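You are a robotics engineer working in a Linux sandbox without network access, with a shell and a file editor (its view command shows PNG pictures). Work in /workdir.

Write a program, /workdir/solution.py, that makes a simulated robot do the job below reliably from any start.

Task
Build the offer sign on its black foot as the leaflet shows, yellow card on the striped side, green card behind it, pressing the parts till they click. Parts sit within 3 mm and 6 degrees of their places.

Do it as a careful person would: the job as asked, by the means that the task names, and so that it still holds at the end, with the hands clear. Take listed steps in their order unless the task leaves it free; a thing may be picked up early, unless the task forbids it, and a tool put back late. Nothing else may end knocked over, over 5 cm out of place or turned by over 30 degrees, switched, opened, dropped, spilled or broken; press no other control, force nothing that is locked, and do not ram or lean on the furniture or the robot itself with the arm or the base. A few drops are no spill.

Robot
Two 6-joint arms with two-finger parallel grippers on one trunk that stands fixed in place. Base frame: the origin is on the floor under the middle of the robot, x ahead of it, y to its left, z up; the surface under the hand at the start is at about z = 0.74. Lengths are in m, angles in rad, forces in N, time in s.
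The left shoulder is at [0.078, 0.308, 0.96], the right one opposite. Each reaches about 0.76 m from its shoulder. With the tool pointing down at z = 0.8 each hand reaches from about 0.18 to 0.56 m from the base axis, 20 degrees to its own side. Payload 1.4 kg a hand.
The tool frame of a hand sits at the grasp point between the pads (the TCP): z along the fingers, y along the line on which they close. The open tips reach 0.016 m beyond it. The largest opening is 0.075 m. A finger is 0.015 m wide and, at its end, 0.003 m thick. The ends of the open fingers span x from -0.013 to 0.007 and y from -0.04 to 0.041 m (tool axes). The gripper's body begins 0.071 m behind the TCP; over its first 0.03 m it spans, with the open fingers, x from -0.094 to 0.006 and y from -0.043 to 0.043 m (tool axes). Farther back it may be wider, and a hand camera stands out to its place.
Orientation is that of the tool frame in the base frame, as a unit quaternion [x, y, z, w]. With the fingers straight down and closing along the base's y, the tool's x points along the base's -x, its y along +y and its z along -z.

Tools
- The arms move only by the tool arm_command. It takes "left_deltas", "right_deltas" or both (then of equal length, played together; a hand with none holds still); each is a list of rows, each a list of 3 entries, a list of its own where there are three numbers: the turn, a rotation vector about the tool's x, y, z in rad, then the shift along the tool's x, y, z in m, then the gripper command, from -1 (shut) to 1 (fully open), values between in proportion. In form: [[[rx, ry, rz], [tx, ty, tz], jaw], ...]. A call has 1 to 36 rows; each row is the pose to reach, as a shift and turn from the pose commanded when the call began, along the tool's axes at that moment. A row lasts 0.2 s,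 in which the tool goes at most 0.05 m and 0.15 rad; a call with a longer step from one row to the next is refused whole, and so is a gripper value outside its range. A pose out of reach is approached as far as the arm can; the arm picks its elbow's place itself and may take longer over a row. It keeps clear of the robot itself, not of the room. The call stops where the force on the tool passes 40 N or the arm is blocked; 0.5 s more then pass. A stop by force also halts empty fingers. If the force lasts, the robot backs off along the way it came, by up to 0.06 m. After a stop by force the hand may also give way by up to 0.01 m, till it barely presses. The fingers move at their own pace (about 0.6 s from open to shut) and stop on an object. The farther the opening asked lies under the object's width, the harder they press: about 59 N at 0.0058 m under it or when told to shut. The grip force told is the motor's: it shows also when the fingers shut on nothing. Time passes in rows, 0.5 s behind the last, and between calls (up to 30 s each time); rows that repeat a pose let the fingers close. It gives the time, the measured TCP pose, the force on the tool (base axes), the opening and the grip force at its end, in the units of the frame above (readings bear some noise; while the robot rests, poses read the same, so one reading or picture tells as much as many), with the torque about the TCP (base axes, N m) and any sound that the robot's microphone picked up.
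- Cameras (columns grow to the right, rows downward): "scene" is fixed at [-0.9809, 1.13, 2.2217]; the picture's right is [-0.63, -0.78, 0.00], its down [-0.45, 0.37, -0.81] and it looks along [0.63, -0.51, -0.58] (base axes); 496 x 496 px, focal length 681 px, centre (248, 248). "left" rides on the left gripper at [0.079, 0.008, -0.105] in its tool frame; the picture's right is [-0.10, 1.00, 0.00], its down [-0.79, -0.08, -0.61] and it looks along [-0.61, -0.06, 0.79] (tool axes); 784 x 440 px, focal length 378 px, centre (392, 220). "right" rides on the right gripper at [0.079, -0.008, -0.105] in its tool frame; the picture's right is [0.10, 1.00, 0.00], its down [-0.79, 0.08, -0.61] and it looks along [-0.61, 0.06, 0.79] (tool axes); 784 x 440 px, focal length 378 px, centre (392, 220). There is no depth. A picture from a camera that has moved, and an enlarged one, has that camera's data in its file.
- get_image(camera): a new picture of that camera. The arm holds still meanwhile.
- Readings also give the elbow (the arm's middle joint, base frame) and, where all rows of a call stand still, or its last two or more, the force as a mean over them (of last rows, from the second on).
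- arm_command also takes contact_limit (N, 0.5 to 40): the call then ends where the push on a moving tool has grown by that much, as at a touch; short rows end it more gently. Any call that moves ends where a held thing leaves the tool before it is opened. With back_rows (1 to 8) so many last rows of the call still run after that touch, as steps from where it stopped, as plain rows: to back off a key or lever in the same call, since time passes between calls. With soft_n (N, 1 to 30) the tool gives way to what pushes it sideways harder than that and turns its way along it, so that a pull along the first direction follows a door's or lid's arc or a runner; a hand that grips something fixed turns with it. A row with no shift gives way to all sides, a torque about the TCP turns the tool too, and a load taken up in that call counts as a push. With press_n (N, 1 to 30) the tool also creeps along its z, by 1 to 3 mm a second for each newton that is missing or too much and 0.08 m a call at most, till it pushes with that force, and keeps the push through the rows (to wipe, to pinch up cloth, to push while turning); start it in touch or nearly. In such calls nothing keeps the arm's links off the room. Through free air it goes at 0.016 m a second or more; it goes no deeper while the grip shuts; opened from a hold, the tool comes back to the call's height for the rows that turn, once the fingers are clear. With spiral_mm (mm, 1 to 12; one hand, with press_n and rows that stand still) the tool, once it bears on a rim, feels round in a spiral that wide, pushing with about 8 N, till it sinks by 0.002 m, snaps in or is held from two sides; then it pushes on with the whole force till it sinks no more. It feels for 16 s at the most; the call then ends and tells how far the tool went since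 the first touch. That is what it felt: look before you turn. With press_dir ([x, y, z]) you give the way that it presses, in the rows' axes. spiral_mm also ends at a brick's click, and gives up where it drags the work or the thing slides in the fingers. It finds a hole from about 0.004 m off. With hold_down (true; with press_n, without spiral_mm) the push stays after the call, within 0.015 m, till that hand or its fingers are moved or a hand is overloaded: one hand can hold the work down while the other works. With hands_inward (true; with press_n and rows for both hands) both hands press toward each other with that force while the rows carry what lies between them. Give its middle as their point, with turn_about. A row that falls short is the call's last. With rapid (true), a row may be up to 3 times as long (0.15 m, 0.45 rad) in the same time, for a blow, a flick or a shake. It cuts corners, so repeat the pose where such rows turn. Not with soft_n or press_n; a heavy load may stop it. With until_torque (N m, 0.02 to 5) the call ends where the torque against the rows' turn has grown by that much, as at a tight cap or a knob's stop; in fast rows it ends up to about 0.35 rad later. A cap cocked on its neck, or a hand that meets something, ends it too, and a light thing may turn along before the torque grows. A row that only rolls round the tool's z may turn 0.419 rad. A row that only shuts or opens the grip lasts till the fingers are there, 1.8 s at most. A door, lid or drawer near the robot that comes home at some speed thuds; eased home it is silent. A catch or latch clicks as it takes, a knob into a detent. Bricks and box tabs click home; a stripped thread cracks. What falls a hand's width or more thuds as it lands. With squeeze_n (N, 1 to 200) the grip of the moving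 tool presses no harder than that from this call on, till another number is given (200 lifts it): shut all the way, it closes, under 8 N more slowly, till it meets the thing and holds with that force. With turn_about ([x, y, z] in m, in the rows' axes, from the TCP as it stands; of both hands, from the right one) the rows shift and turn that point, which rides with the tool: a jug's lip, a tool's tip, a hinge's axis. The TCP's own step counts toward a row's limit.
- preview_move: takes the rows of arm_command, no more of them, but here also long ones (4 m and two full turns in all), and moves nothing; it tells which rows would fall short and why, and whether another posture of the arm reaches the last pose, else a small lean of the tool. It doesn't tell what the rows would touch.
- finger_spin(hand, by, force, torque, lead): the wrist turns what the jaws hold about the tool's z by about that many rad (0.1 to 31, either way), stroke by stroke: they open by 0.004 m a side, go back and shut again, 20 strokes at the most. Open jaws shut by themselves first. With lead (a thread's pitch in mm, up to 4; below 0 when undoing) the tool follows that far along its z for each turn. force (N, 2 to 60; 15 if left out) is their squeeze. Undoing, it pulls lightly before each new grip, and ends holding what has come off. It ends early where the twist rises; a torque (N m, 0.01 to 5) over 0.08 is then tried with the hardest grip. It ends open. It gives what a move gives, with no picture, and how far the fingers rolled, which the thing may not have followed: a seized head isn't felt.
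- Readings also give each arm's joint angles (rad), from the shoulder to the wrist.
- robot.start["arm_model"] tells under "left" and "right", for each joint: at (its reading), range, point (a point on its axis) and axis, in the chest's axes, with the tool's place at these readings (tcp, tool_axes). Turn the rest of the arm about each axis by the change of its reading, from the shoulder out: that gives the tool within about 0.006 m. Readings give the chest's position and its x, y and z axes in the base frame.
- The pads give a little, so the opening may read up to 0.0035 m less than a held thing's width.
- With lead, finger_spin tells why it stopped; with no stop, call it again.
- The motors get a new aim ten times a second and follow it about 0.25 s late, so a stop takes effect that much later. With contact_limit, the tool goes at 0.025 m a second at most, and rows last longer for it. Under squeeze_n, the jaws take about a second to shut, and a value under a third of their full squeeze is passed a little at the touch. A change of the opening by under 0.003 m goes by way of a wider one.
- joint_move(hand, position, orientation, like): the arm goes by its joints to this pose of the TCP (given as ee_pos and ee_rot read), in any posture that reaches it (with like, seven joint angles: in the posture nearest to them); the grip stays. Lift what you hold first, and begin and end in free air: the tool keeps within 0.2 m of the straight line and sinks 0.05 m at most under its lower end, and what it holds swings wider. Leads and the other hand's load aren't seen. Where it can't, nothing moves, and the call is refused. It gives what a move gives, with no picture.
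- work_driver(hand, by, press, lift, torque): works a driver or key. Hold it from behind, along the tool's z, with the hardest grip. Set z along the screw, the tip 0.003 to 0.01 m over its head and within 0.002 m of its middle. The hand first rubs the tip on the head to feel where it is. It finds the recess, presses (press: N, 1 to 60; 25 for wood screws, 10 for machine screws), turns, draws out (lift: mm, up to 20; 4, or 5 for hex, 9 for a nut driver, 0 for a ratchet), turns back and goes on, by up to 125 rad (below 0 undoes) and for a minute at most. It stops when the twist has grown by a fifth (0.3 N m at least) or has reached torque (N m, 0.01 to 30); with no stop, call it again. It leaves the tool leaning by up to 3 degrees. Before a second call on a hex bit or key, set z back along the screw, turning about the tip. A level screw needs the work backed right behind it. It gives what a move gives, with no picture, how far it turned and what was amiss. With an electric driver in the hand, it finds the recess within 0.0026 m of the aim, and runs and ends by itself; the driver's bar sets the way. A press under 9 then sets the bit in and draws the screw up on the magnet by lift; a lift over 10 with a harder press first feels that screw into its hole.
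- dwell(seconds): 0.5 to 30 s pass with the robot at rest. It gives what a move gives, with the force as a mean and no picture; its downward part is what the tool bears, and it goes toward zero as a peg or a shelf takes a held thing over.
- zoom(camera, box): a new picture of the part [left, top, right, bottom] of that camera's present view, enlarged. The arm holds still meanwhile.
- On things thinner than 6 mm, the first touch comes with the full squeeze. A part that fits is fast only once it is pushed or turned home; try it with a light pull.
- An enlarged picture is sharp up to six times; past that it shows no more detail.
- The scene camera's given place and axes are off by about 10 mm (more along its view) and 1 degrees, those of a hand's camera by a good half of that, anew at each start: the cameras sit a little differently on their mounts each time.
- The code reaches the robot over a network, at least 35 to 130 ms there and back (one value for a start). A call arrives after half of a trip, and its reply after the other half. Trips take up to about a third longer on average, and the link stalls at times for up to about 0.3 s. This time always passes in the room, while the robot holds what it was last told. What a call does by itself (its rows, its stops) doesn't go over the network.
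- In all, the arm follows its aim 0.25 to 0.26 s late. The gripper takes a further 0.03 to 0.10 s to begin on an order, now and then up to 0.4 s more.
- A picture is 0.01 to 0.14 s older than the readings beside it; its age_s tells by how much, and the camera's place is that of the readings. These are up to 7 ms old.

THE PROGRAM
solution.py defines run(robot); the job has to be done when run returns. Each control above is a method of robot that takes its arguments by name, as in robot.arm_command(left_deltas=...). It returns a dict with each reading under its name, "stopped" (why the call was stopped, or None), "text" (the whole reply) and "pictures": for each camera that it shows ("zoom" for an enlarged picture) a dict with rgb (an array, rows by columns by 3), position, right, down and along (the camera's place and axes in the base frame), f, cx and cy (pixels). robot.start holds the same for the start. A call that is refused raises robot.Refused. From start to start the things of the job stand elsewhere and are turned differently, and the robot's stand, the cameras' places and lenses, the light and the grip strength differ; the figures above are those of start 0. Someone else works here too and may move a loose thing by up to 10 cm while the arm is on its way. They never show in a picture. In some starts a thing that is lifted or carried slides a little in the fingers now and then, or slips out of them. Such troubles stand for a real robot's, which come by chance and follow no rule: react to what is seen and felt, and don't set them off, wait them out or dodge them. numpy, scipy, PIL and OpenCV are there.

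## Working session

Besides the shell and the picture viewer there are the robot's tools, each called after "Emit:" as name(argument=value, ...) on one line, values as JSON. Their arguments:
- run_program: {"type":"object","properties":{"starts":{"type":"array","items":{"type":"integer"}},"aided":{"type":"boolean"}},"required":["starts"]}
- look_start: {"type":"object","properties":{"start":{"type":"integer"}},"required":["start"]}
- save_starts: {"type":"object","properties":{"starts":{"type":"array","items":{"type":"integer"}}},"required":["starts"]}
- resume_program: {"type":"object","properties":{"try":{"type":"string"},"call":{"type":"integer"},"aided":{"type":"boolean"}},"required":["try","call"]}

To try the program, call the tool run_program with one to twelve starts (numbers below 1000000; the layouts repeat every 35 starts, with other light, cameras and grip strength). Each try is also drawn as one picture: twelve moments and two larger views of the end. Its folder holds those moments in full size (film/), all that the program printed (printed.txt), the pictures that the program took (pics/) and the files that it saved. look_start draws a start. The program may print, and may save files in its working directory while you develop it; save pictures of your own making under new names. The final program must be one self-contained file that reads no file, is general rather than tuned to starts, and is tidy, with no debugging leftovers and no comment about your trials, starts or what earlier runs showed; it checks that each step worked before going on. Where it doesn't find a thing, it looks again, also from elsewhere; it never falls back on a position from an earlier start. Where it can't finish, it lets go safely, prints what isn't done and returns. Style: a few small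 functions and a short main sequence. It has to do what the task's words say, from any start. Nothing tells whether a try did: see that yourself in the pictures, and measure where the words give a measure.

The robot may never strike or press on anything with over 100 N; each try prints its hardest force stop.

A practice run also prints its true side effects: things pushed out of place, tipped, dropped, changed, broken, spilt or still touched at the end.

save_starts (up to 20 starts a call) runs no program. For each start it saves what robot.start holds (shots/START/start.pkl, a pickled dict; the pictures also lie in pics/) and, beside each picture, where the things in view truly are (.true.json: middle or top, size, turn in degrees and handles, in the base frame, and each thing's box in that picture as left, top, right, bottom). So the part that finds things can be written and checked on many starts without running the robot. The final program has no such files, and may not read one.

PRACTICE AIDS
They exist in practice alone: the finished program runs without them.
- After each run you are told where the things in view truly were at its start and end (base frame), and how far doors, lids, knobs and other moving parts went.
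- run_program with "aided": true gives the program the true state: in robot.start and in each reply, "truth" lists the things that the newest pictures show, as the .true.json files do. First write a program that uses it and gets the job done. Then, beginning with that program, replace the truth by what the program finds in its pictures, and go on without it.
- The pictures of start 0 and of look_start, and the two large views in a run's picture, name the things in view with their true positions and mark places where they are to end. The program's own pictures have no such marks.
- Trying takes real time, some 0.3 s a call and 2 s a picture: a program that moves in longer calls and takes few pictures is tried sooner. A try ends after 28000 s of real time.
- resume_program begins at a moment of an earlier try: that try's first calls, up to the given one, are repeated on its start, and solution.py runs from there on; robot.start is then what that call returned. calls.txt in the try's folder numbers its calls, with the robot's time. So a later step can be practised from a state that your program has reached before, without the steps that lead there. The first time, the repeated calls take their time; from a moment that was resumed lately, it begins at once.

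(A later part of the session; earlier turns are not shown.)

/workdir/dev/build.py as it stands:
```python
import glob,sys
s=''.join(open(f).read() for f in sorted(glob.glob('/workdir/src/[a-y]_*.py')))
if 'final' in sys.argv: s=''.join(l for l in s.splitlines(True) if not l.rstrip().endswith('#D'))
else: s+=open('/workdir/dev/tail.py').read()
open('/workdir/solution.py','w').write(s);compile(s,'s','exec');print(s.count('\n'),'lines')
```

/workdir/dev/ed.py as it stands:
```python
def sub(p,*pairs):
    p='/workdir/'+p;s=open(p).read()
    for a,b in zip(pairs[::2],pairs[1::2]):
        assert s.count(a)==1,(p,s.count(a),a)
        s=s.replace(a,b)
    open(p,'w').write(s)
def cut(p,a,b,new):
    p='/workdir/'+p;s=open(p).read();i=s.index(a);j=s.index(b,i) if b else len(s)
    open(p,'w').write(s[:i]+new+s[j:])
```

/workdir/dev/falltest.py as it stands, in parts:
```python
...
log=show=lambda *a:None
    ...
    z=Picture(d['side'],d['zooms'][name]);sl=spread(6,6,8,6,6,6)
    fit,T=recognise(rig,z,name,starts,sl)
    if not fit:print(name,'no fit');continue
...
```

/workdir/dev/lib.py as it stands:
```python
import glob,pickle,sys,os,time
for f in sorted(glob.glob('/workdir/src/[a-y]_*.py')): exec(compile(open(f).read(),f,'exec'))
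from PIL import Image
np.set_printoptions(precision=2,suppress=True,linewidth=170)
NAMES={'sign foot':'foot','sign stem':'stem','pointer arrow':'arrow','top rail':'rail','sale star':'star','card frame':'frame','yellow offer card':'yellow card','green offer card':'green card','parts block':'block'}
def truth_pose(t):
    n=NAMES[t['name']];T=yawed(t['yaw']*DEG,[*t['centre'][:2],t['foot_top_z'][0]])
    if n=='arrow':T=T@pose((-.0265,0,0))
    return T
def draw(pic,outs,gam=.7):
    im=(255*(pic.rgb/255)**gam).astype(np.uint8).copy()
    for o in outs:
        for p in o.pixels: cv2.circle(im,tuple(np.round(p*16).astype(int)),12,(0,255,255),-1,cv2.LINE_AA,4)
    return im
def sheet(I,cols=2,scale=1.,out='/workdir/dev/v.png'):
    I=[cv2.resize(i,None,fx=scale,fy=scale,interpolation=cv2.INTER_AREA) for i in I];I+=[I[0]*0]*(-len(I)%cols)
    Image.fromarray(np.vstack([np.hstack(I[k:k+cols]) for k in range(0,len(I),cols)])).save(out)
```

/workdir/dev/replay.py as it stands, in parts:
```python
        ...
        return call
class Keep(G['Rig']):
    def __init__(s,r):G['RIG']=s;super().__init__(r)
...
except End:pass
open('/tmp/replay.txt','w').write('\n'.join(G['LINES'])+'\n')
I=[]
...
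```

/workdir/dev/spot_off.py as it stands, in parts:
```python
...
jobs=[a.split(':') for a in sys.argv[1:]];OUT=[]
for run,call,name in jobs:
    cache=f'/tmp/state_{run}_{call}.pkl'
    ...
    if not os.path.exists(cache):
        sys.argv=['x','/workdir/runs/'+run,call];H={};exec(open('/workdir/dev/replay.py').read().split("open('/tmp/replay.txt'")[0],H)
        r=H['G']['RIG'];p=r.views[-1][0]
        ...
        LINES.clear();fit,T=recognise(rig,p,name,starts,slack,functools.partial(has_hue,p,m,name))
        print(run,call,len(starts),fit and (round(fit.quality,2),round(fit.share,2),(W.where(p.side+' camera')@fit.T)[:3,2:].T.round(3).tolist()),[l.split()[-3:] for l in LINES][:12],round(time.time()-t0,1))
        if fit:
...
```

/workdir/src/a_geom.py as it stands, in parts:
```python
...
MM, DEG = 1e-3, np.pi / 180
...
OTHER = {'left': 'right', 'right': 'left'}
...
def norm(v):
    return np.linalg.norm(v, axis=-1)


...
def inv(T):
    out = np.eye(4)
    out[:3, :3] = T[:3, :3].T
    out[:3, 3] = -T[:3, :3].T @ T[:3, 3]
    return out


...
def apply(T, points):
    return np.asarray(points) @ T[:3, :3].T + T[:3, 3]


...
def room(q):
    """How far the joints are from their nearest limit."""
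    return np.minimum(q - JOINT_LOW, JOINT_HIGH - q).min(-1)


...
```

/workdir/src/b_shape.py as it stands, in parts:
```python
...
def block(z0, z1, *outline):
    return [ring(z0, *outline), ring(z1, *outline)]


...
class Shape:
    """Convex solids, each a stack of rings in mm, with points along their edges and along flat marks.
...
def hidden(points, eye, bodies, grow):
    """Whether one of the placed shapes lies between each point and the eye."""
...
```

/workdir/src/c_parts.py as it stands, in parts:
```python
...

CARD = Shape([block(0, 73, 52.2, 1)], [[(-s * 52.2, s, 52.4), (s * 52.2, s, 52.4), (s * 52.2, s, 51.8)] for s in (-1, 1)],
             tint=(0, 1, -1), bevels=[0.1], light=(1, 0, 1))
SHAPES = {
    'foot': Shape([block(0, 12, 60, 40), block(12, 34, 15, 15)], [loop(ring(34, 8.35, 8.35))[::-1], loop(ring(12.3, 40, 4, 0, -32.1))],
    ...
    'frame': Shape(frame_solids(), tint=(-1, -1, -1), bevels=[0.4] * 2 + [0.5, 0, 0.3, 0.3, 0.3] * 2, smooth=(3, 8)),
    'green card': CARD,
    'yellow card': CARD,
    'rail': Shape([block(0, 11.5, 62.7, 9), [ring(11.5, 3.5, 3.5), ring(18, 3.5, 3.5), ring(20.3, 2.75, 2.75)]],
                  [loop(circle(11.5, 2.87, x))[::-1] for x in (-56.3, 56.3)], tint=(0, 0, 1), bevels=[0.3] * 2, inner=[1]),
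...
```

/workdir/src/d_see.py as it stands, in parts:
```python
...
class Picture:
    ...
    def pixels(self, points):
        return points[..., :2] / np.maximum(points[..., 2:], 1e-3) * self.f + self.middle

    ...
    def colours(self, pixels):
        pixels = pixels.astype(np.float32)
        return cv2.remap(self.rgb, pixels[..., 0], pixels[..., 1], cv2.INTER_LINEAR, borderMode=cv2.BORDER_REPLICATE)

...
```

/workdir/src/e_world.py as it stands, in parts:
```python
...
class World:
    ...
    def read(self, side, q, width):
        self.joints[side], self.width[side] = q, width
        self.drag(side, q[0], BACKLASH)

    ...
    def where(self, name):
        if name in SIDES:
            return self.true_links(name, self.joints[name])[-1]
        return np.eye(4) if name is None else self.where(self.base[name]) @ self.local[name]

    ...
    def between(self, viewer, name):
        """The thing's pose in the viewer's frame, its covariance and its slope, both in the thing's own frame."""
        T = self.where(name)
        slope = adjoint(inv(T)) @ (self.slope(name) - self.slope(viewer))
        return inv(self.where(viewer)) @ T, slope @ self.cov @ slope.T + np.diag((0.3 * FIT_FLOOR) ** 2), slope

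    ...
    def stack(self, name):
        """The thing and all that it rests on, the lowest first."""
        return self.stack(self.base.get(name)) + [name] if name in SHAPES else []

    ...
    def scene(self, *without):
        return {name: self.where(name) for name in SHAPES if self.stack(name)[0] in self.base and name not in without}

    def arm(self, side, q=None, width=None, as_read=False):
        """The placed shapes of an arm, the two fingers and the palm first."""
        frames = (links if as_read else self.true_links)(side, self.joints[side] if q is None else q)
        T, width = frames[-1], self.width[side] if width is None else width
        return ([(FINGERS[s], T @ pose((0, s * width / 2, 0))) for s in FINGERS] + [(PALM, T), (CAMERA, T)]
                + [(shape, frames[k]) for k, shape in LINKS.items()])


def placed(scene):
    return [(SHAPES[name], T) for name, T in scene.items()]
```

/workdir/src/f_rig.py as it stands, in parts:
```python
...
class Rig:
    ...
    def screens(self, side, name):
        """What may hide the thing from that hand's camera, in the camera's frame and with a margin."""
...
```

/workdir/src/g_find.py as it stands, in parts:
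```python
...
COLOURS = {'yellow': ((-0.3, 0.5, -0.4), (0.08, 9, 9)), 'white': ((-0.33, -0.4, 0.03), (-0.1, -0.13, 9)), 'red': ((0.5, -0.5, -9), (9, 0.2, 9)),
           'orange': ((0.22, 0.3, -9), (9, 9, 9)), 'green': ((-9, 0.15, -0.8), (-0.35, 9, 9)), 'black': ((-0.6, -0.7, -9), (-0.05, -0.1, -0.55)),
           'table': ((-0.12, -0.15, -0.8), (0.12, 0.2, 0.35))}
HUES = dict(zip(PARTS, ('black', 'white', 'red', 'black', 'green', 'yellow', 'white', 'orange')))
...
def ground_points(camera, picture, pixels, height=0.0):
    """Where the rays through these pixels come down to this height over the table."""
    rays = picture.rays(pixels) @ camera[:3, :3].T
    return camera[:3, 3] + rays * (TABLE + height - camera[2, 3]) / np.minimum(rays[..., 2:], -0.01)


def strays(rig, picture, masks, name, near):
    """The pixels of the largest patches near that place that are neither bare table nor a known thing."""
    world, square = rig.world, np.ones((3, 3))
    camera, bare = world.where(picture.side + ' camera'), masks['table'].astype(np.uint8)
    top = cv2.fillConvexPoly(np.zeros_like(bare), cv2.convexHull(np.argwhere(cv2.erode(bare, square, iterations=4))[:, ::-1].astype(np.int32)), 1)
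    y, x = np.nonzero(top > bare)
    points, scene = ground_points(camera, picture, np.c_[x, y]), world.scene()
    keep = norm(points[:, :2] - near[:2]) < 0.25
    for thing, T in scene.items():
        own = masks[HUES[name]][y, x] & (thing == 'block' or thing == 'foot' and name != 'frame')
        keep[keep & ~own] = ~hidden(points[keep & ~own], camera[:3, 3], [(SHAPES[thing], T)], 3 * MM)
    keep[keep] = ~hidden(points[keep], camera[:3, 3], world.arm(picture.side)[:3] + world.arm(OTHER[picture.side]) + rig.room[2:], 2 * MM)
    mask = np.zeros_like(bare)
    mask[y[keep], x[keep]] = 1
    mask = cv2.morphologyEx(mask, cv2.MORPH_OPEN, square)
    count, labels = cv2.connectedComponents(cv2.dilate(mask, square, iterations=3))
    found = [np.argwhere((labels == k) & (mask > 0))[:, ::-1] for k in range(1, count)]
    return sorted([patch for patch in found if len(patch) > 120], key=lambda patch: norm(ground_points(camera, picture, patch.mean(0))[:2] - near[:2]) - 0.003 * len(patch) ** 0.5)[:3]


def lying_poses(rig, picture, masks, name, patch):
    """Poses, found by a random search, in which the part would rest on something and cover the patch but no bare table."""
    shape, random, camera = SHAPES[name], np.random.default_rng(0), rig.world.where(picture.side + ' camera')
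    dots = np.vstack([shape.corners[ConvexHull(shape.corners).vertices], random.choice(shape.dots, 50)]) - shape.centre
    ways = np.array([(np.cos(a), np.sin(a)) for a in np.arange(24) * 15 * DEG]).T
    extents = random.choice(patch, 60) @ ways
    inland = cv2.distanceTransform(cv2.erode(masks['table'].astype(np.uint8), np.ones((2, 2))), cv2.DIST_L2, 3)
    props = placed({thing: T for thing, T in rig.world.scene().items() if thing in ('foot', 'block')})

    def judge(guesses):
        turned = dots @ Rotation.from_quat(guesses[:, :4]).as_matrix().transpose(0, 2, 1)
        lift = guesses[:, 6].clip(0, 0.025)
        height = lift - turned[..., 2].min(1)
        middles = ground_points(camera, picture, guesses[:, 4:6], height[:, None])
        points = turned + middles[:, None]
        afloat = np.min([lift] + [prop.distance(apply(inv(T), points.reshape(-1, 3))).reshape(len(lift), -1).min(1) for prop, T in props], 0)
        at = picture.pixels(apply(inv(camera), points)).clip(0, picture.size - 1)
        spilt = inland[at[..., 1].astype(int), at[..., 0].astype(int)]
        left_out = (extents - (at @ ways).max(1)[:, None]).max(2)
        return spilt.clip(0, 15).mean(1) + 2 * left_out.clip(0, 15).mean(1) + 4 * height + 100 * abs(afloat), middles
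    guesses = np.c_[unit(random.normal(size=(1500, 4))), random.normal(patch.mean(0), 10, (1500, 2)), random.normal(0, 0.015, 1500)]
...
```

```bash
cd /workdir && PYTHONPATH=dev:$PYTHONPATH python3 - <<'E'
from ed import *
sub('src/g_find.py',"'green': ((-9, 0.15, -0.8), (-0.35, 9, 9))","'green': ((-9, -0.02, -0.8), (-0.35, 9, 9))")
cut('src/g_find.py','def strays(','def lying_poses','''def strays(rig, picture, masks, name, near):
    """The pixels of the largest patches of the part's colour near that place that belong to no known thing."""
    world, square = rig.world, np.ones((3, 3))
    camera, bare = world.where(picture.side + ' camera'), masks['table'].astype(np.uint8)
    top = cv2.fillConvexPoly(np.zeros_like(bare), cv2.convexHull(np.argwhere(cv2.erode(bare, square, iterations=4))[:, ::-1].astype(np.int32)), 1)
    y, x = np.nonzero(cv2.dilate(top, square, iterations=12) & masks[HUES[name]])
    points = ground_points(camera, picture, np.c_[x, y])
    known = placed(world.scene('block', *['foot'] * (name != 'frame'))) + world.arm(picture.side)[:3] + world.arm(OTHER[picture.side]) + rig.room[2:]
    keep = norm(points[:, :2] - near[:2]) < 0.25
    keep[keep] = ~hidden(points[keep], camera[:3, 3], known, 3 * MM)
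    mask = np.zeros_like(bare)
    mask[y[keep], x[keep]] = 1
    mask = cv2.morphologyEx(mask, cv2.MORPH_OPEN, square[:2, :2])
    count, labels = cv2.connectedComponents(cv2.dilate(mask, square, iterations=3))
    found = [np.argwhere((labels == k) & (mask > 0))[:, ::-1] for k in range(1, count)]
    return sorted([patch for patch in found if len(patch) > 80], key=lambda patch: norm(ground_points(camera, picture, patch.mean(0))[:2] - near[:2]) - 0.003 * len(patch) ** 0.5)[:3]


''')
E
python3 dev/build.py; sed -i 's/OUT=\[\]$/OUT=[]/; s/for run,call,name in jobs/for rn,call,name in jobs/; s/{run}_/{rn}_/; s#runs/'"'"'+run#runs/'"'"'+rn#; s/print(run,/print(rn,/; s/\[:12\],round/[:3],round/' dev/spot_off.py
time python3 dev/spot_off.py "042_start2:249:green card" "042_start2:254:green card" "042_start3:194:green card" "042_start3:199:green card"  "042_start3:212:green card"
```

```text
1737 lines
042_start2 249 40 (np.float64(0.66), 0.77, [[-0.979, -0.185, -0.088], [0.473, 0.044, 0.745]]) [['0.66', '0.75', '0.13'], ['0.57', '0.81', '0.05'], ['0.6', '0.82', '0.12']] 1.6
042_start2 249 1 None [['0.63', '0.8', '0.1']] 1.7
042_start2 254 40 (np.float64(0.59), 0.81, [[-0.992, -0.097, 0.081], [0.453, 0.049, 0.768]]) [['0.59', '0.81', '0.23'], ['0.52', '0.9', '0.1'], ['0.54', '1.0', '0.24']] 1.8
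042_start2 254 1 None [] 1.8
042_start2 254 1 None [['0.63', '0.88', '0.09']] 1.8
042_start3 194 40 (np.float64(0.55), 0.98, [[0.941, -0.044, 0.334], [0.369, 0.02, 0.751]]) [['0.49', '1.0', '0.3'], ['0.55', '0.98', '0.35'], ['0.41', '1.0', '0.38']] 1.5
042_start3 194 1 None [['0.64', '0.66', '0.0']] 1.6
042_start3 199 40 (np.float64(0.61), 1.0, [[-0.917, 0.091, -0.387], [0.43, 0.023, 0.778]]) [['0.59', '1.0', '0.72'], ['0.57', '1.0', '0.44'], ['0.55', '1.0', '0.41']] 1.8
042_start3 199 1 None [] 1.8
042_start3 199 1 None [['0.58', '0.78', '0.0']] 1.9
042_start3 212 40 (np.float64(0.59), 1.0, [[0.125, -0.934, -0.336], [0.366, 0.023, 0.817]]) [['0.51', '1.0', '0.29'], ['0.51', '1.0', '0.28'], ['0.51', '0.92', '0.24']] 1.5
042_start3 212 1 None [['0.6', '0.66', '0.0']] 1.6
real	0m9.963s
user	0m12.777s
sys	0m0.092s
```

View /workdir/dev/v.png

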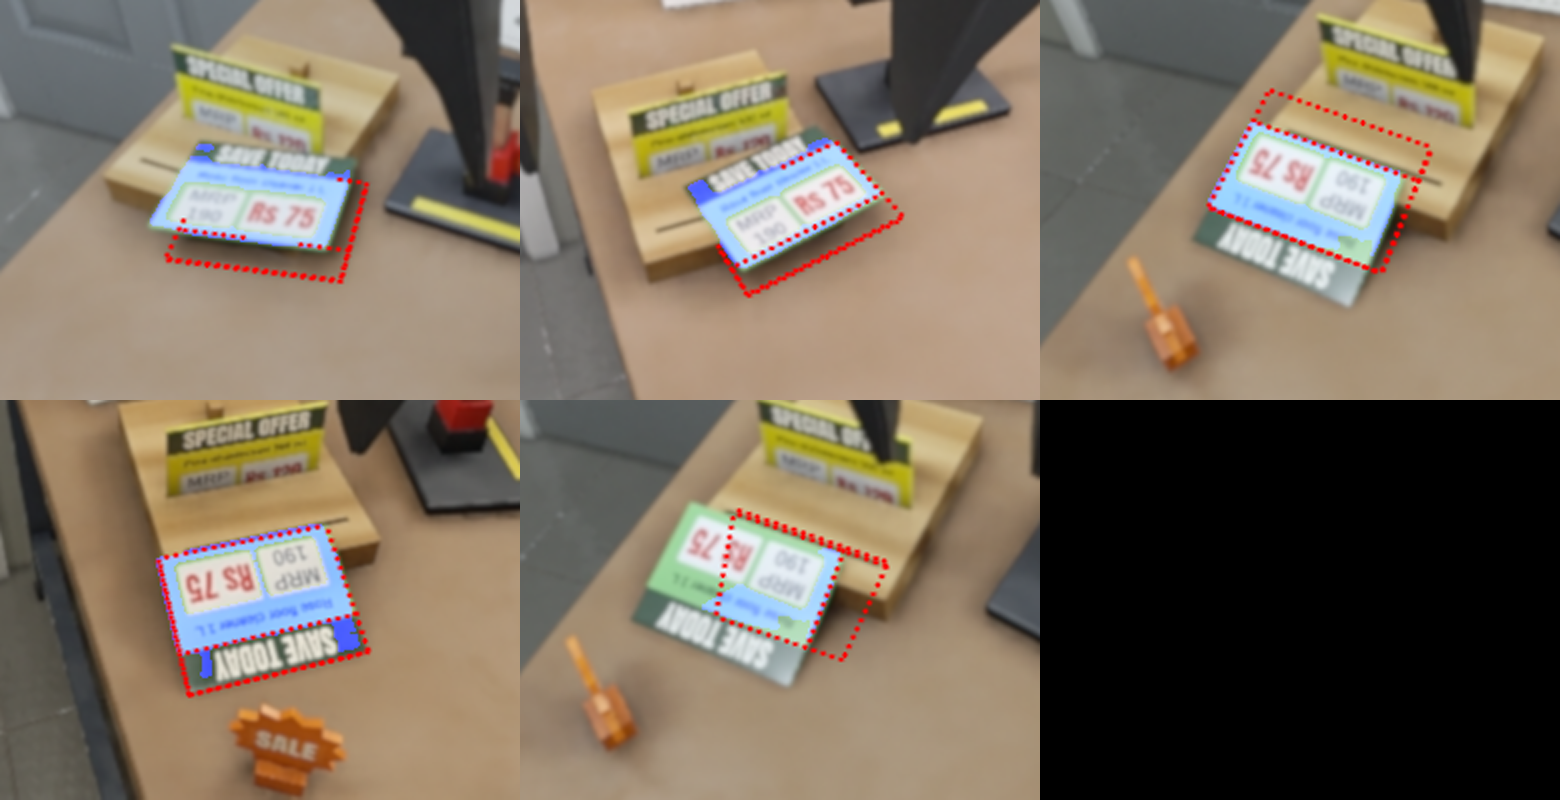

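```bash
cd /workdir && PYTHONPATH=dev:$PYTHONPATH python3 - <<'E'
from ed import *
sub('src/g_find.py',
'''    keep = norm(points[:, :2] - near[:2]) < 0.25
    keep[keep] = ~hidden(points[keep], camera[:3, 3], known, 3 * MM)
''','''    keep = norm(points[:, :2] - near[:2]) < 0.35
    keep[keep] = ~hidden(points[keep], camera[:3, 3], known, 3 * MM)
''',
'''    props = placed(''','''    outside = np.ones(inland.shape, np.uint8)
    outside[patch[:, 1], patch[:, 0]] = 0
    offshore, coloured = cv2.distanceTransform(outside, cv2.DIST_L2, 3), dots[:, 2] + shape.centre[2] < (CARD_BAND * MM if shape is CARD else 1)
    props = placed(''',
'''        spilt = inland[at[..., 1].astype(int), at[..., 0].astype(int)]
''','''        x, y = np.round(at).astype(int).transpose(2, 0, 1)
        spilt = inland[y, x].clip(0, 15).mean(1) + offshore[y, x][:, coloured].clip(0, 8).mean(1)
''',
"return spilt.clip(0, 15).mean(1) + 2","return spilt + 2")
sub('src/c_parts.py',"CARD = Shape([block(0, 73, 52.2, 1)], [[(-s * 52.2, s, 52.4), (s * 52.2, s, 52.4), (s * 52.2, s, 51.8)] for s in (-1, 1)],",
"CARD_BAND = 52.4\nCARD = Shape([block(0, 73, 52.2, 1)], [[(-s * 52.2, s, CARD_BAND), (s * 52.2, s, CARD_BAND), (s * 52.2, s, CARD_BAND - 0.6)] for s in (-1, 1)],")
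E
python3 dev/build.py; time python3 dev/spot_off.py "042_start2:249:green card" "042_start2:254:green card" "042_start3:194:green card" "042_start3:199:green card"  "042_start3:212:green card"
```

```text
1742 lines
042_start2 249 35 (np.float64(0.66), 0.73, [[-0.967, -0.22, 0.132], [0.474, 0.052, 0.745]]) [['0.67', '0.61', '0.03'], ['0.65', '0.6', '0.05'], ['0.66', '0.73', '0.15']] 1.4
042_start2 249 1 None [['0.63', '0.8', '0.1']] 1.5
042_start2 254 30 (np.float64(0.61), 1.0, [[0.991, 0.092, -0.098], [0.381, 0.043, 0.774]]) [['0.65', '0.64', '0.18'], ['0.64', '0.78', '0.32'], ['0.65', '0.75', '0.37']] 1.5
042_start2 254 1 None [] 1.5
042_start2 254 1 None [['0.63', '0.88', '0.09']] 1.6
042_start3 194 40 (np.float64(0.54), 1.0, [[-0.228, 0.852, 0.47], [0.386, -0.021, 0.782]]) [['0.49', '1.0', '0.3'], ['0.49', '1.0', '0.27'], ['0.52', '1.0', '0.47']] 1.5
042_start3 194 1 None [['0.64', '0.66', '0.0']] 1.5
042_start3 199 40 (np.float64(0.58), 1.0, [[-0.907, 0.084, -0.413], [0.424, 0.023, 0.774]]) [['0.54', '1.0', '0.42'], ['0.58', '0.76', '0.72'], ['0.58', '1.0', '0.5']] 1.7
042_start3 199 1 None [] 1.7
042_start3 199 1 None [['0.58', '0.78', '0.0']] 1.7
042_start3 212 40 (np.float64(0.54), 0.96, [[0.894, -0.08, 0.441], [0.379, 0.022, 0.749]]) [['0.52', '1.0', '0.28'], ['0.52', '1.0', '0.29'], ['0.47', '1.0', '0.16']] 1.6
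042_start3 212 1 None [['0.6', '0.66', '0.0']] 1.6
real	0m9.159s
user	0m11.774s
sys	0m0.097s
```

View /workdir/dev/v.png

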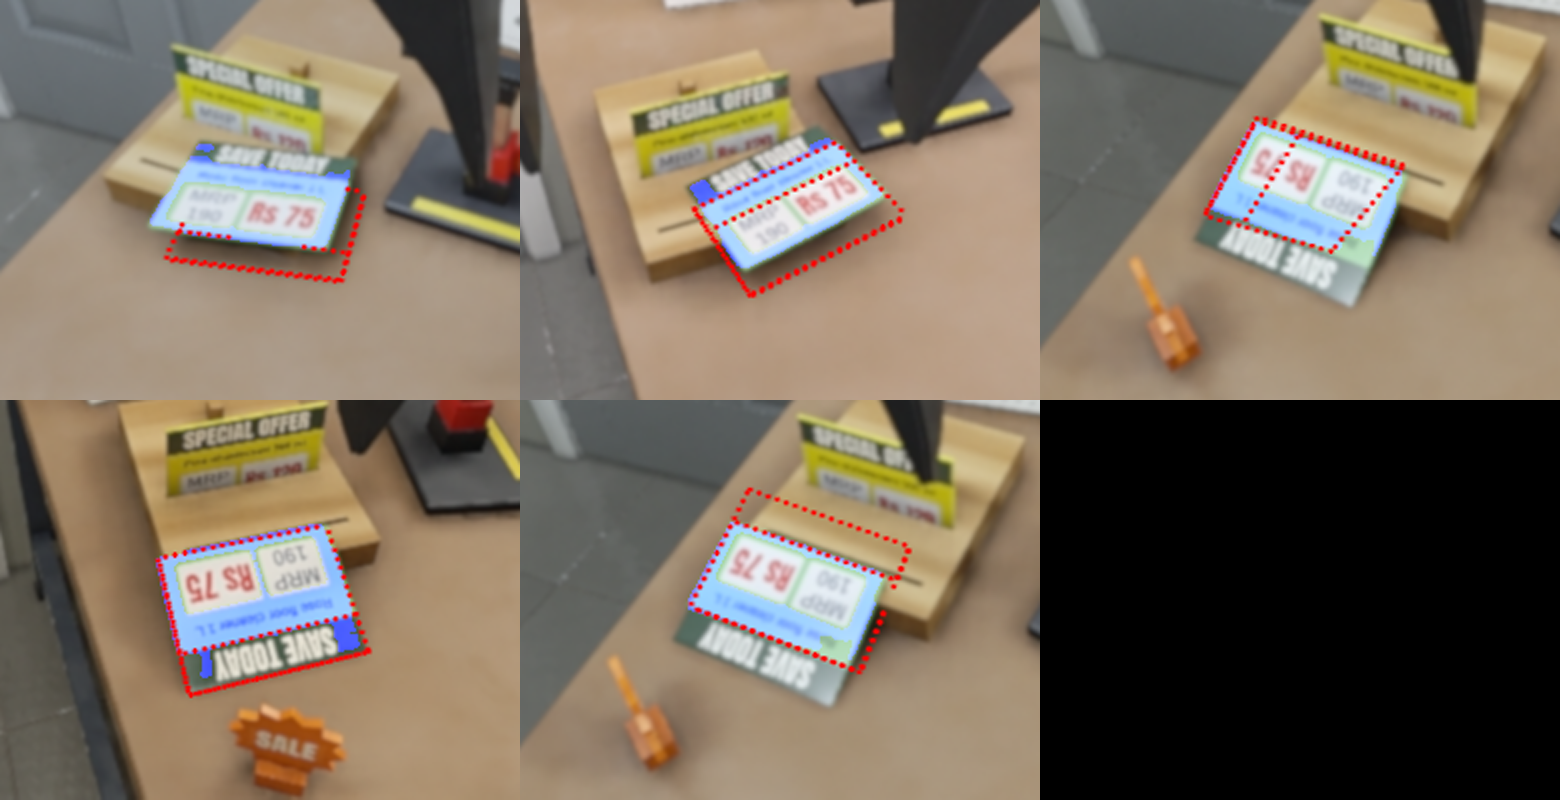

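```bash
cd /workdir && python3 - <<'E'
s=open('dev/spot_off.py').read()
s=s.replace("        if fit:\n","""        if len(starts)>1:
            cam=W.where(p.side+' camera')
            for T,col in zip(starts[:3],((255,255,0),(0,255,255),(255,255,255))):
                P=p.pixels(apply(inv(cam)@T,np.array([(-52,0,73),(-52,0,0),(52,0,0),(52,0,73),(-52,0,73),(-52,0,52),(52,0,52)])*MM))
                if os.environ.get('RAW'):cv2.polylines(im,[np.round(P*16).astype(np.int32)],False,col,1,cv2.LINE_AA,4)
        if fit and not os.environ.get('RAW'):\n""")
open('dev/spot_off.py','w').write(s)
E
RAW=1 python3 dev/spot_off.py "042_start2:249:green card" "042_start2:254:green card" "042_start3:194:green card" "042_start3:199:green card"  "042_start3:212:green card" >/dev/null
```

```text
(no output)
```

View /workdir/dev/v.png

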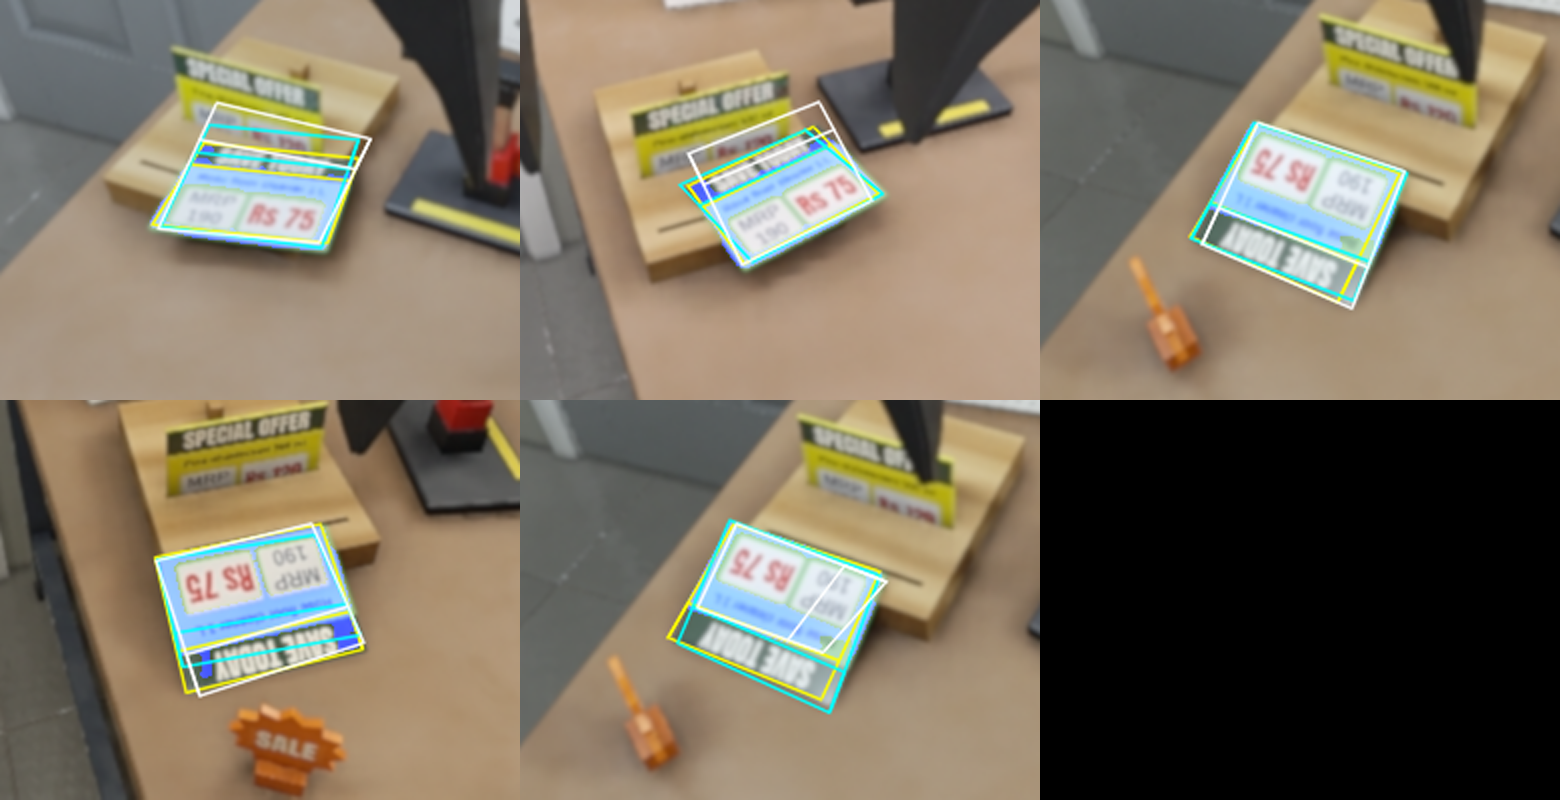

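```bash
cd /workdir && PYTHONPATH=dev:$PYTHONPATH python3 - <<'E'
from ed import *
cut('src/c_parts.py',"CARD_BAND = 52.4","SHAPES = {",'''CARD_BAND = 52.4
CARD = [block(0, 73, 52.2, 1)], [[(-s * 52.2, s, CARD_BAND), (s * 52.2, s, CARD_BAND), (s * 52.2, s, CARD_BAND - 0.6)] for s in (-1, 1)]
''')
sub('src/c_parts.py',"""    'green card': CARD,
    'yellow card': CARD,
""","""    'green card': Shape(*CARD, tint=(-1, 1, 0), bevels=[0.1], light=(1, 0, 1)),
    'yellow card': Shape(*CARD, tint=(0, 1, -1), bevels=[0.1], light=(1, 0, 1)),
""")
sub('src/g_find.py',"if shape is CARD else 1","if 'card' in name else 1")
E
python3 dev/build.py; python3 dev/spot_off.py "042_start2:249:green card" "042_start2:254:green card" "042_start3:194:green card" "042_start3:199:green card"  "042_start3:212:green card"
```

```text
1741 lines
042_start2 249 35 (np.float64(0.64), 0.94, [[0.982, 0.179, -0.057], [0.406, 0.039, 0.763]]) [['0.64', '0.94', '0.72'], ['0.55', '0.69', '0.19'], ['0.54', '0.72', '0.16']] 1.4
042_start2 249 1 None [['0.59', '0.77', '0.04']] 1.4
042_start2 254 30 (np.float64(0.65), 0.99, [[0.987, 0.155, -0.048], [0.402, 0.039, 0.767]]) [['0.55', '0.78', '0.32'], ['0.54', '0.78', '0.34'], ['0.53', '1.0', '0.36']] 1.5
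042_start2 254 1 None [] 1.5
042_start2 254 1 None [['0.62', '0.77', '0.0']] 1.5
042_start3 194 40 (np.float64(0.67), 1.0, [[-0.92, 0.086, -0.383], [0.424, 0.02, 0.774]]) [['0.68', '1.0', '0.56'], ['0.67', '1.0', '0.49'], ['0.67', '1.0', '0.48']] 1.4
042_start3 194 1 None [['0.51', '0.7', '0.0']] 1.5
042_start3 199 40 (np.float64(0.74), 1.0, [[-0.907, 0.085, -0.412], [0.425, 0.022, 0.773]]) [['0.74', '1.0', '0.49'], ['0.74', '1.0', '0.49'], ['0.74', '1.0', '0.5']] 1.6
042_start3 199 1 None [] 1.6
042_start3 199 1 None [['0.5', '0.78', '0.0']] 1.7
042_start3 212 40 (np.float64(0.68), 1.0, [[-0.915, 0.084, -0.395], [0.425, 0.022, 0.773]]) [['0.68', '1.0', '0.58'], ['0.68', '1.0', '0.57'], ['0.43', '0.96', '0.23']] 1.5
042_start3 212 1 None [['0.52', '0.72', '0.0']] 1.6
```

View /workdir/dev/v.png

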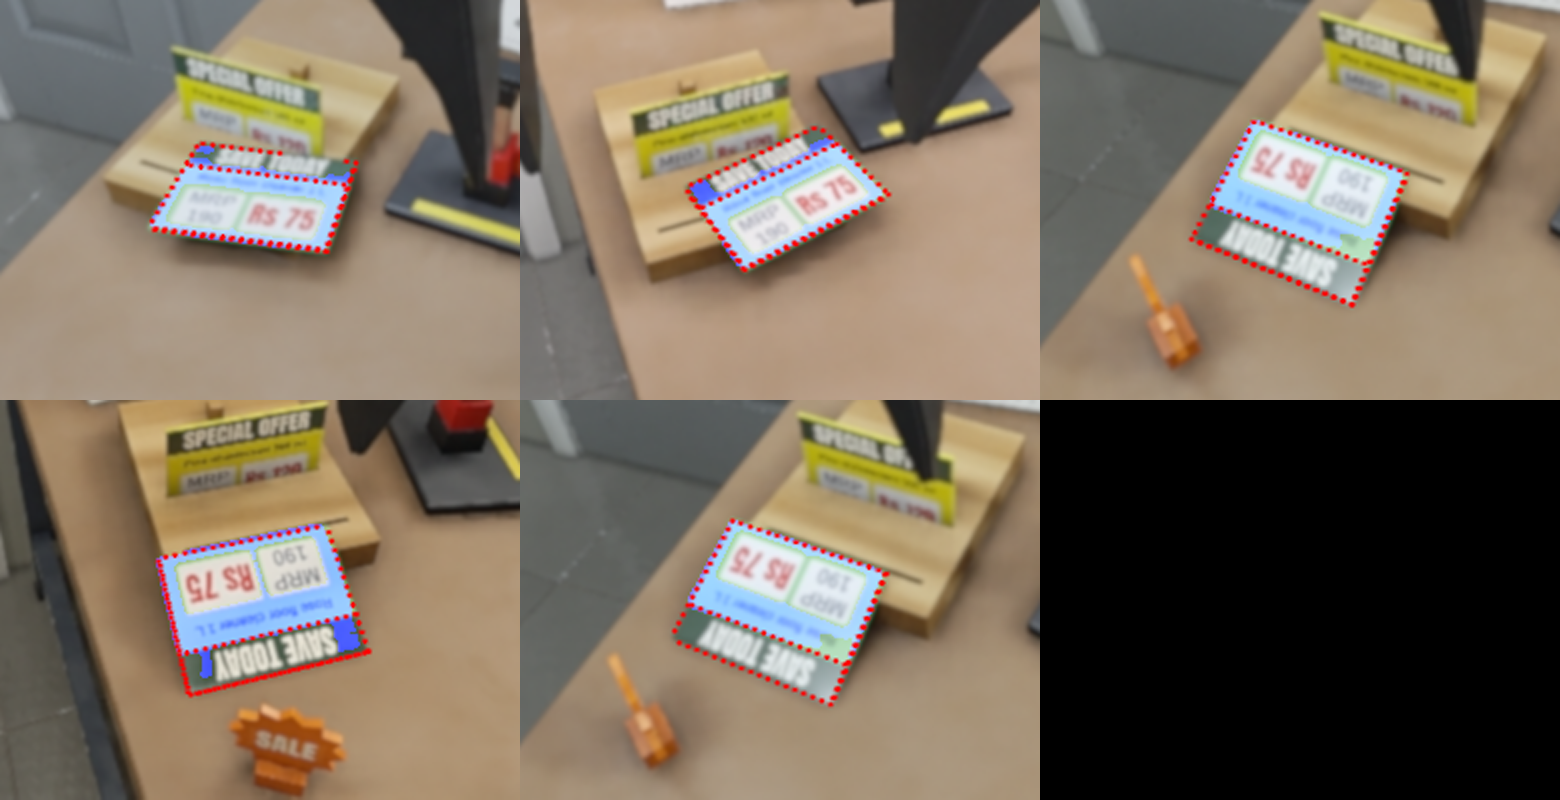

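```bash
cd /workdir && cat > dev/tintcmp.py <<'E'
import sys,copy,numpy as np
run=sys.argv[1];sys.argv=['x',run]
src=open('/workdir/dev/replay.py').read().split("open('/tmp/replay.txt'")[0]
OUT=[]
hook='''
plain=G['Rig'].fit
def fit(s,picture,name):
    f=plain(s,picture,name)
    if name=='green card' and f and f.quality:
        T,d,_=s.world.between(picture.side+' camera',name);sh=copy.copy(G['SHAPES'][name]);sh.tint=np.array([-1.,1,0])
        g=G['locate'](picture,sh,T,d,s.screens(picture.side,name));x=G['to_twist'](G['inv'](f.T)@g.T)
        OUT.append(f'{f.quality:.2f}>{g.quality:.2f}({np.linalg.norm(x[:3])*1e3:.1f})')
    return f
G['Rig'].fit=fit
'''
exec(src.replace("class Keep(",hook+"class Keep("))
print(run,' '.join(OUT))
E
(python3 dev/tintcmp.py runs/037_start17; python3 dev/tintcmp.py runs/037_start21) & (python3 dev/tintcmp.py runs/042_start1; sed -i "s/fit,T=recognise(rig,z,name,starts,sl)/fit,T=recognise(rig,z,name,starts,sl,functools.partial(has_hue,p,m,name))/" dev/falltest.py; python3 dev/falltest.py); wait
```

```text
runs/042_start1 0.73>0.79(0.1) 0.59>0.59(0.0) 0.65>0.66(0.1) 0.62>0.62(0.0) 0.63>0.62(0.0) 0.57>0.68(3.2) 0.58>0.68(3.8) 0.77>0.77(0.0) 0.55>0.60(0.2) 0.76>0.76(0.0) 0.58>0.61(0.6) 0.76>0.77(0.0) 0.59>0.59(0.0) 0.76>0.77(0.0) 0.63>0.63(0.0) 0.75>0.76(0.0) 0.58>0.58(0.0) 0.76>0.76(0.0) 0.62>0.63(0.0) 0.76>0.78(0.0) 0.50>0.52(0.1) 0.76>0.78(0.1) 0.54>0.54(0.1)
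runs/037_start17 0.75>0.77(0.0) 0.60>0.62(0.0) 0.60>0.58(0.1) 0.62>0.60(0.2) 0.58>0.54(0.1) 0.60>0.55(0.4) 0.60>0.64(0.1) 0.63>0.64(8.2) 0.58>0.59(0.2) 0.78>0.78(0.0) 0.78>0.78(0.0) 0.57>0.58(0.0) 0.57>0.54(0.0) 0.77>0.77(0.0) 0.78>0.78(0.0) 0.55>0.55(0.1) 0.56>0.57(0.0) 0.77>0.77(0.0) 0.78>0.78(0.0) 0.56>0.55(0.3) 0.55>0.55(0.0) 0.77>0.78(0.0) 0.55>0.54(0.2) 0.77>0.78(0.0)
0 0 stem 35 1.6s 1.8s q0.69 sh1.00 rank [24] tilt 91 90 [14.  7. -9.]
0 1 frame 27 1.6s 3.4s q0.60 sh1.00 rank [0] tilt 90 90 [6. 8. 0.]
0 0 star 40 1.0s 2.2s q0.60 sh1.00 rank [10] tilt 96 97 [ 7. 10.  0.]
0 1 green card 40 0.8s 3.6s q0.46 sh1.00 rank [7] tilt 71 78 [ 8.  7. -5.]
8 0 arrow 40 1.9s 2.8s q0.67 sh1.00 rank [34] tilt 90 90 [-7.  6. -1.]
8 1 yellow card 40 0.9s 4.1s q0.50 sh1.00 rank [19] tilt 107 73 [-9.  7.  3.]
24 0 green card 40 0.8s 3.0s q0.63 sh1.00 rank [0] tilt 116 115 [ 1. -2.  4.]
24 1 arrow 40 0.8s 2.5s q0.56 sh0.96 rank [28] tilt 18 180 [-5.  2.  6.]
24 1 frame 34 1.1s 5.8s q0.63 sh1.00 rank [0] tilt 102 102 [ 4. -1.  0.]
24 0 rail 40 0.9s 1.6s q0.75 sh1.00 rank [8] tilt 10 10 [ 3. -1. -0.]
24 1 green card 37 0.8s 3.0s q0.67 sh1.00 rank [13] tilt 115 115 [-0.  2.  6.]
yellow card small
runs/037_start21 0.68>0.76(0.0) 0.64>0.65(0.3) 0.66>0.64(0.0) 0.63>0.60(0.0) 0.56>0.60(2.9) 0.55>0.61(8.8) 0.66>0.66(0.0) 0.77>0.77(0.0) 0.78>0.78(0.0) 0.65>0.65(0.1) 0.66>0.66(0.0) 0.76>0.75(0.0) 0.69>0.65(1.0) 0.79>0.79(0.0)
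```

View /workdir/dev/v.png

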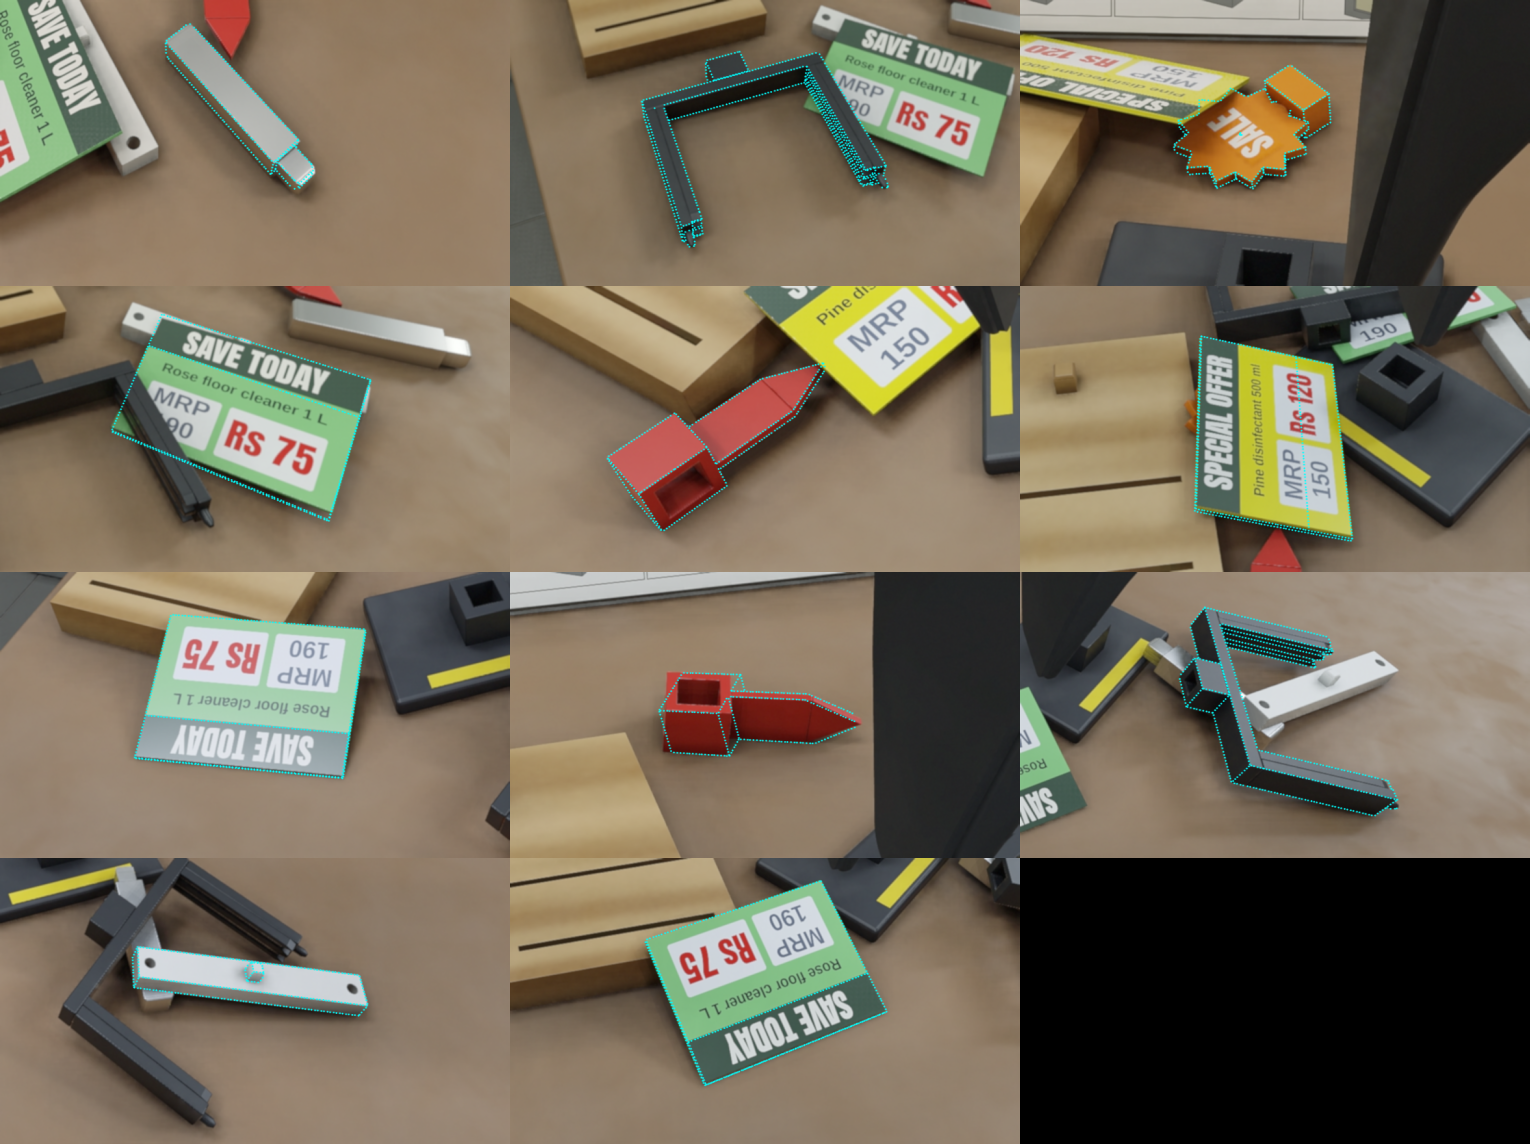

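```bash
cd /workdir && sed -i "s/name=='green card'/name=='yellow card'/; s/\[-1.,1,0\]/[-1.,2,-1]/" dev/tintcmp.py && sed -i "s/Shape(\*CARD, tint=(0, 1, -1)/Shape(*CARD, tint=(-1, 2, -1)/" src/c_parts.py && python3 dev/build.py && cat > dev/label.py <<'E'
import sys,copy,numpy as np
run=sys.argv[1];sys.argv=['x',run,'130']
src=open('/workdir/dev/replay.py').read().split("open('/tmp/replay.txt'")[0]
OUT=[]
hook='''
plain=G['Rig'].fit
def fit(s,picture,name):
    f=plain(s,picture,name)
    if name=='arrow' and f and f.quality>.55 and picture.f>700:
        eye=G['unit'](G['inv'](f.T)[:3,3]-(.03,0,.011))[1]
        x,z=np.mgrid[22:42,8:15];P=np.stack([x,0*x+2*np.sign(eye),z],-1)*1e-3
        g=np.log(picture.colours(picture.pixels(G['apply'](f.T,P)))[...,1]+10)
        OUT.append(f'{eye:.2f}:{g.std():.2f}')
    return f
G['Rig'].fit=fit
'''
exec(src.replace("class Keep(",hook+"class Keep("))
print(run,' '.join(OUT))
E
(python3 dev/tintcmp.py runs/037_start17; python3 dev/tintcmp.py runs/037_start21; python3 dev/label.py runs/042_start4) & (python3 dev/falltest.py | grep -E "card"; python3 dev/label.py runs/042_start0;  python3 dev/label.py runs/042_start1; python3 dev/label.py runs/037_start20); wait
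```

```text
1741 lines
0 1 green card 40 1.4s 4.0s q0.46 sh1.00 rank [7] tilt 71 78 [ 8.  7. -5.]
8 1 yellow card 40 0.8s 4.7s q0.53 sh1.00 rank [19] tilt 107 73 [-9.  7.  3.]
24 0 green card 40 0.9s 2.7s q0.63 sh1.00 rank [0] tilt 116 115 [ 1. -2.  4.]
24 1 green card 37 1.8s 2.9s q0.67 sh1.00 rank [13] tilt 115 115 [-0.  2.  6.]
yellow card small
runs/037_start17 0.77>0.77(0.0) 0.74>0.76(0.0) 0.59>0.59(0.0) 0.67>0.67(0.0) 0.62>0.62(0.0) 0.61>0.61(0.0) 0.77>0.77(0.0) 0.62>0.65(0.1) 0.79>0.79(0.0) 0.58>0.59(0.0) 0.78>0.79(0.0) 0.79>0.79(0.0) 0.59>0.59(0.1) 0.58>0.59(0.0) 0.79>0.79(0.0) 0.79>0.79(0.0) 0.59>0.60(0.1) 0.60>0.60(0.0) 0.79>0.79(0.0) 0.79>0.80(0.1) 0.60>0.60(0.0)
runs/042_start0 -0.35:0.37 -0.35:0.37 -0.35:0.37 -0.35:0.37 -0.35:0.37 0.07:0.12 0.10:0.07 0.66:0.06 -0.66:0.06 -0.66:0.06 -0.66:0.06 -0.66:0.06 0.66:0.06 -0.66:0.06 0.66:0.06 -0.66:0.06 -0.66:0.06 0.66:0.06 0.66:0.06 -0.66:0.06 -0.66:0.06 -0.94:0.44
runs/042_start1 -0.56:0.28 -0.56:0.28 -0.56:0.28 -0.56:0.27 -0.56:0.28 -0.56:0.28 -0.04:0.09 -0.05:0.12 -0.06:0.25 0.72:0.21 -0.06:0.38 0.93:0.15 0.90:0.14 0.82:0.02 -0.05:0.17
runs/037_start21 0.69>0.75(0.2) 0.65>0.64(0.1) 0.61>0.61(0.0) 0.65>0.65(0.0) 0.56>0.57(0.1) 0.57>0.58(0.8) 0.65>0.65(0.1) 0.77>0.77(0.1) 0.64>0.64(0.0) 0.73>0.75(0.0) 0.63>0.63(0.0) 0.75>0.75(0.0) 0.63>0.63(0.0) 0.75>0.75(0.1) 0.71>0.71(0.0) 0.79>0.79(0.0)
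runs/037_start20 0.24:0.12 0.24:0.12 0.24:0.12 0.24:0.12 0.01:0.11 0.01:0.11 -0.00:0.36 -0.01:0.35 0.00:0.43 0.51:0.02 0.00:0.41 0.94:0.10 0.92:0.07 0.92:0.08 0.85:0.03
runs/042_start4 -0.58:0.53 -0.57:0.53 -0.57:0.53 -0.58:0.53 -0.57:0.54 0.02:0.10 0.02:0.11 0.03:0.15 0.02:0.07 -0.69:0.41 0.21:0.19 -0.18:0.31 0.22:0.24 -0.21:0.18 0.16:0.10 0.09:0.59 0.21:0.19 0.21:0.19 -0.22:0.22 -0.22:0.22 -0.22:0.22
```

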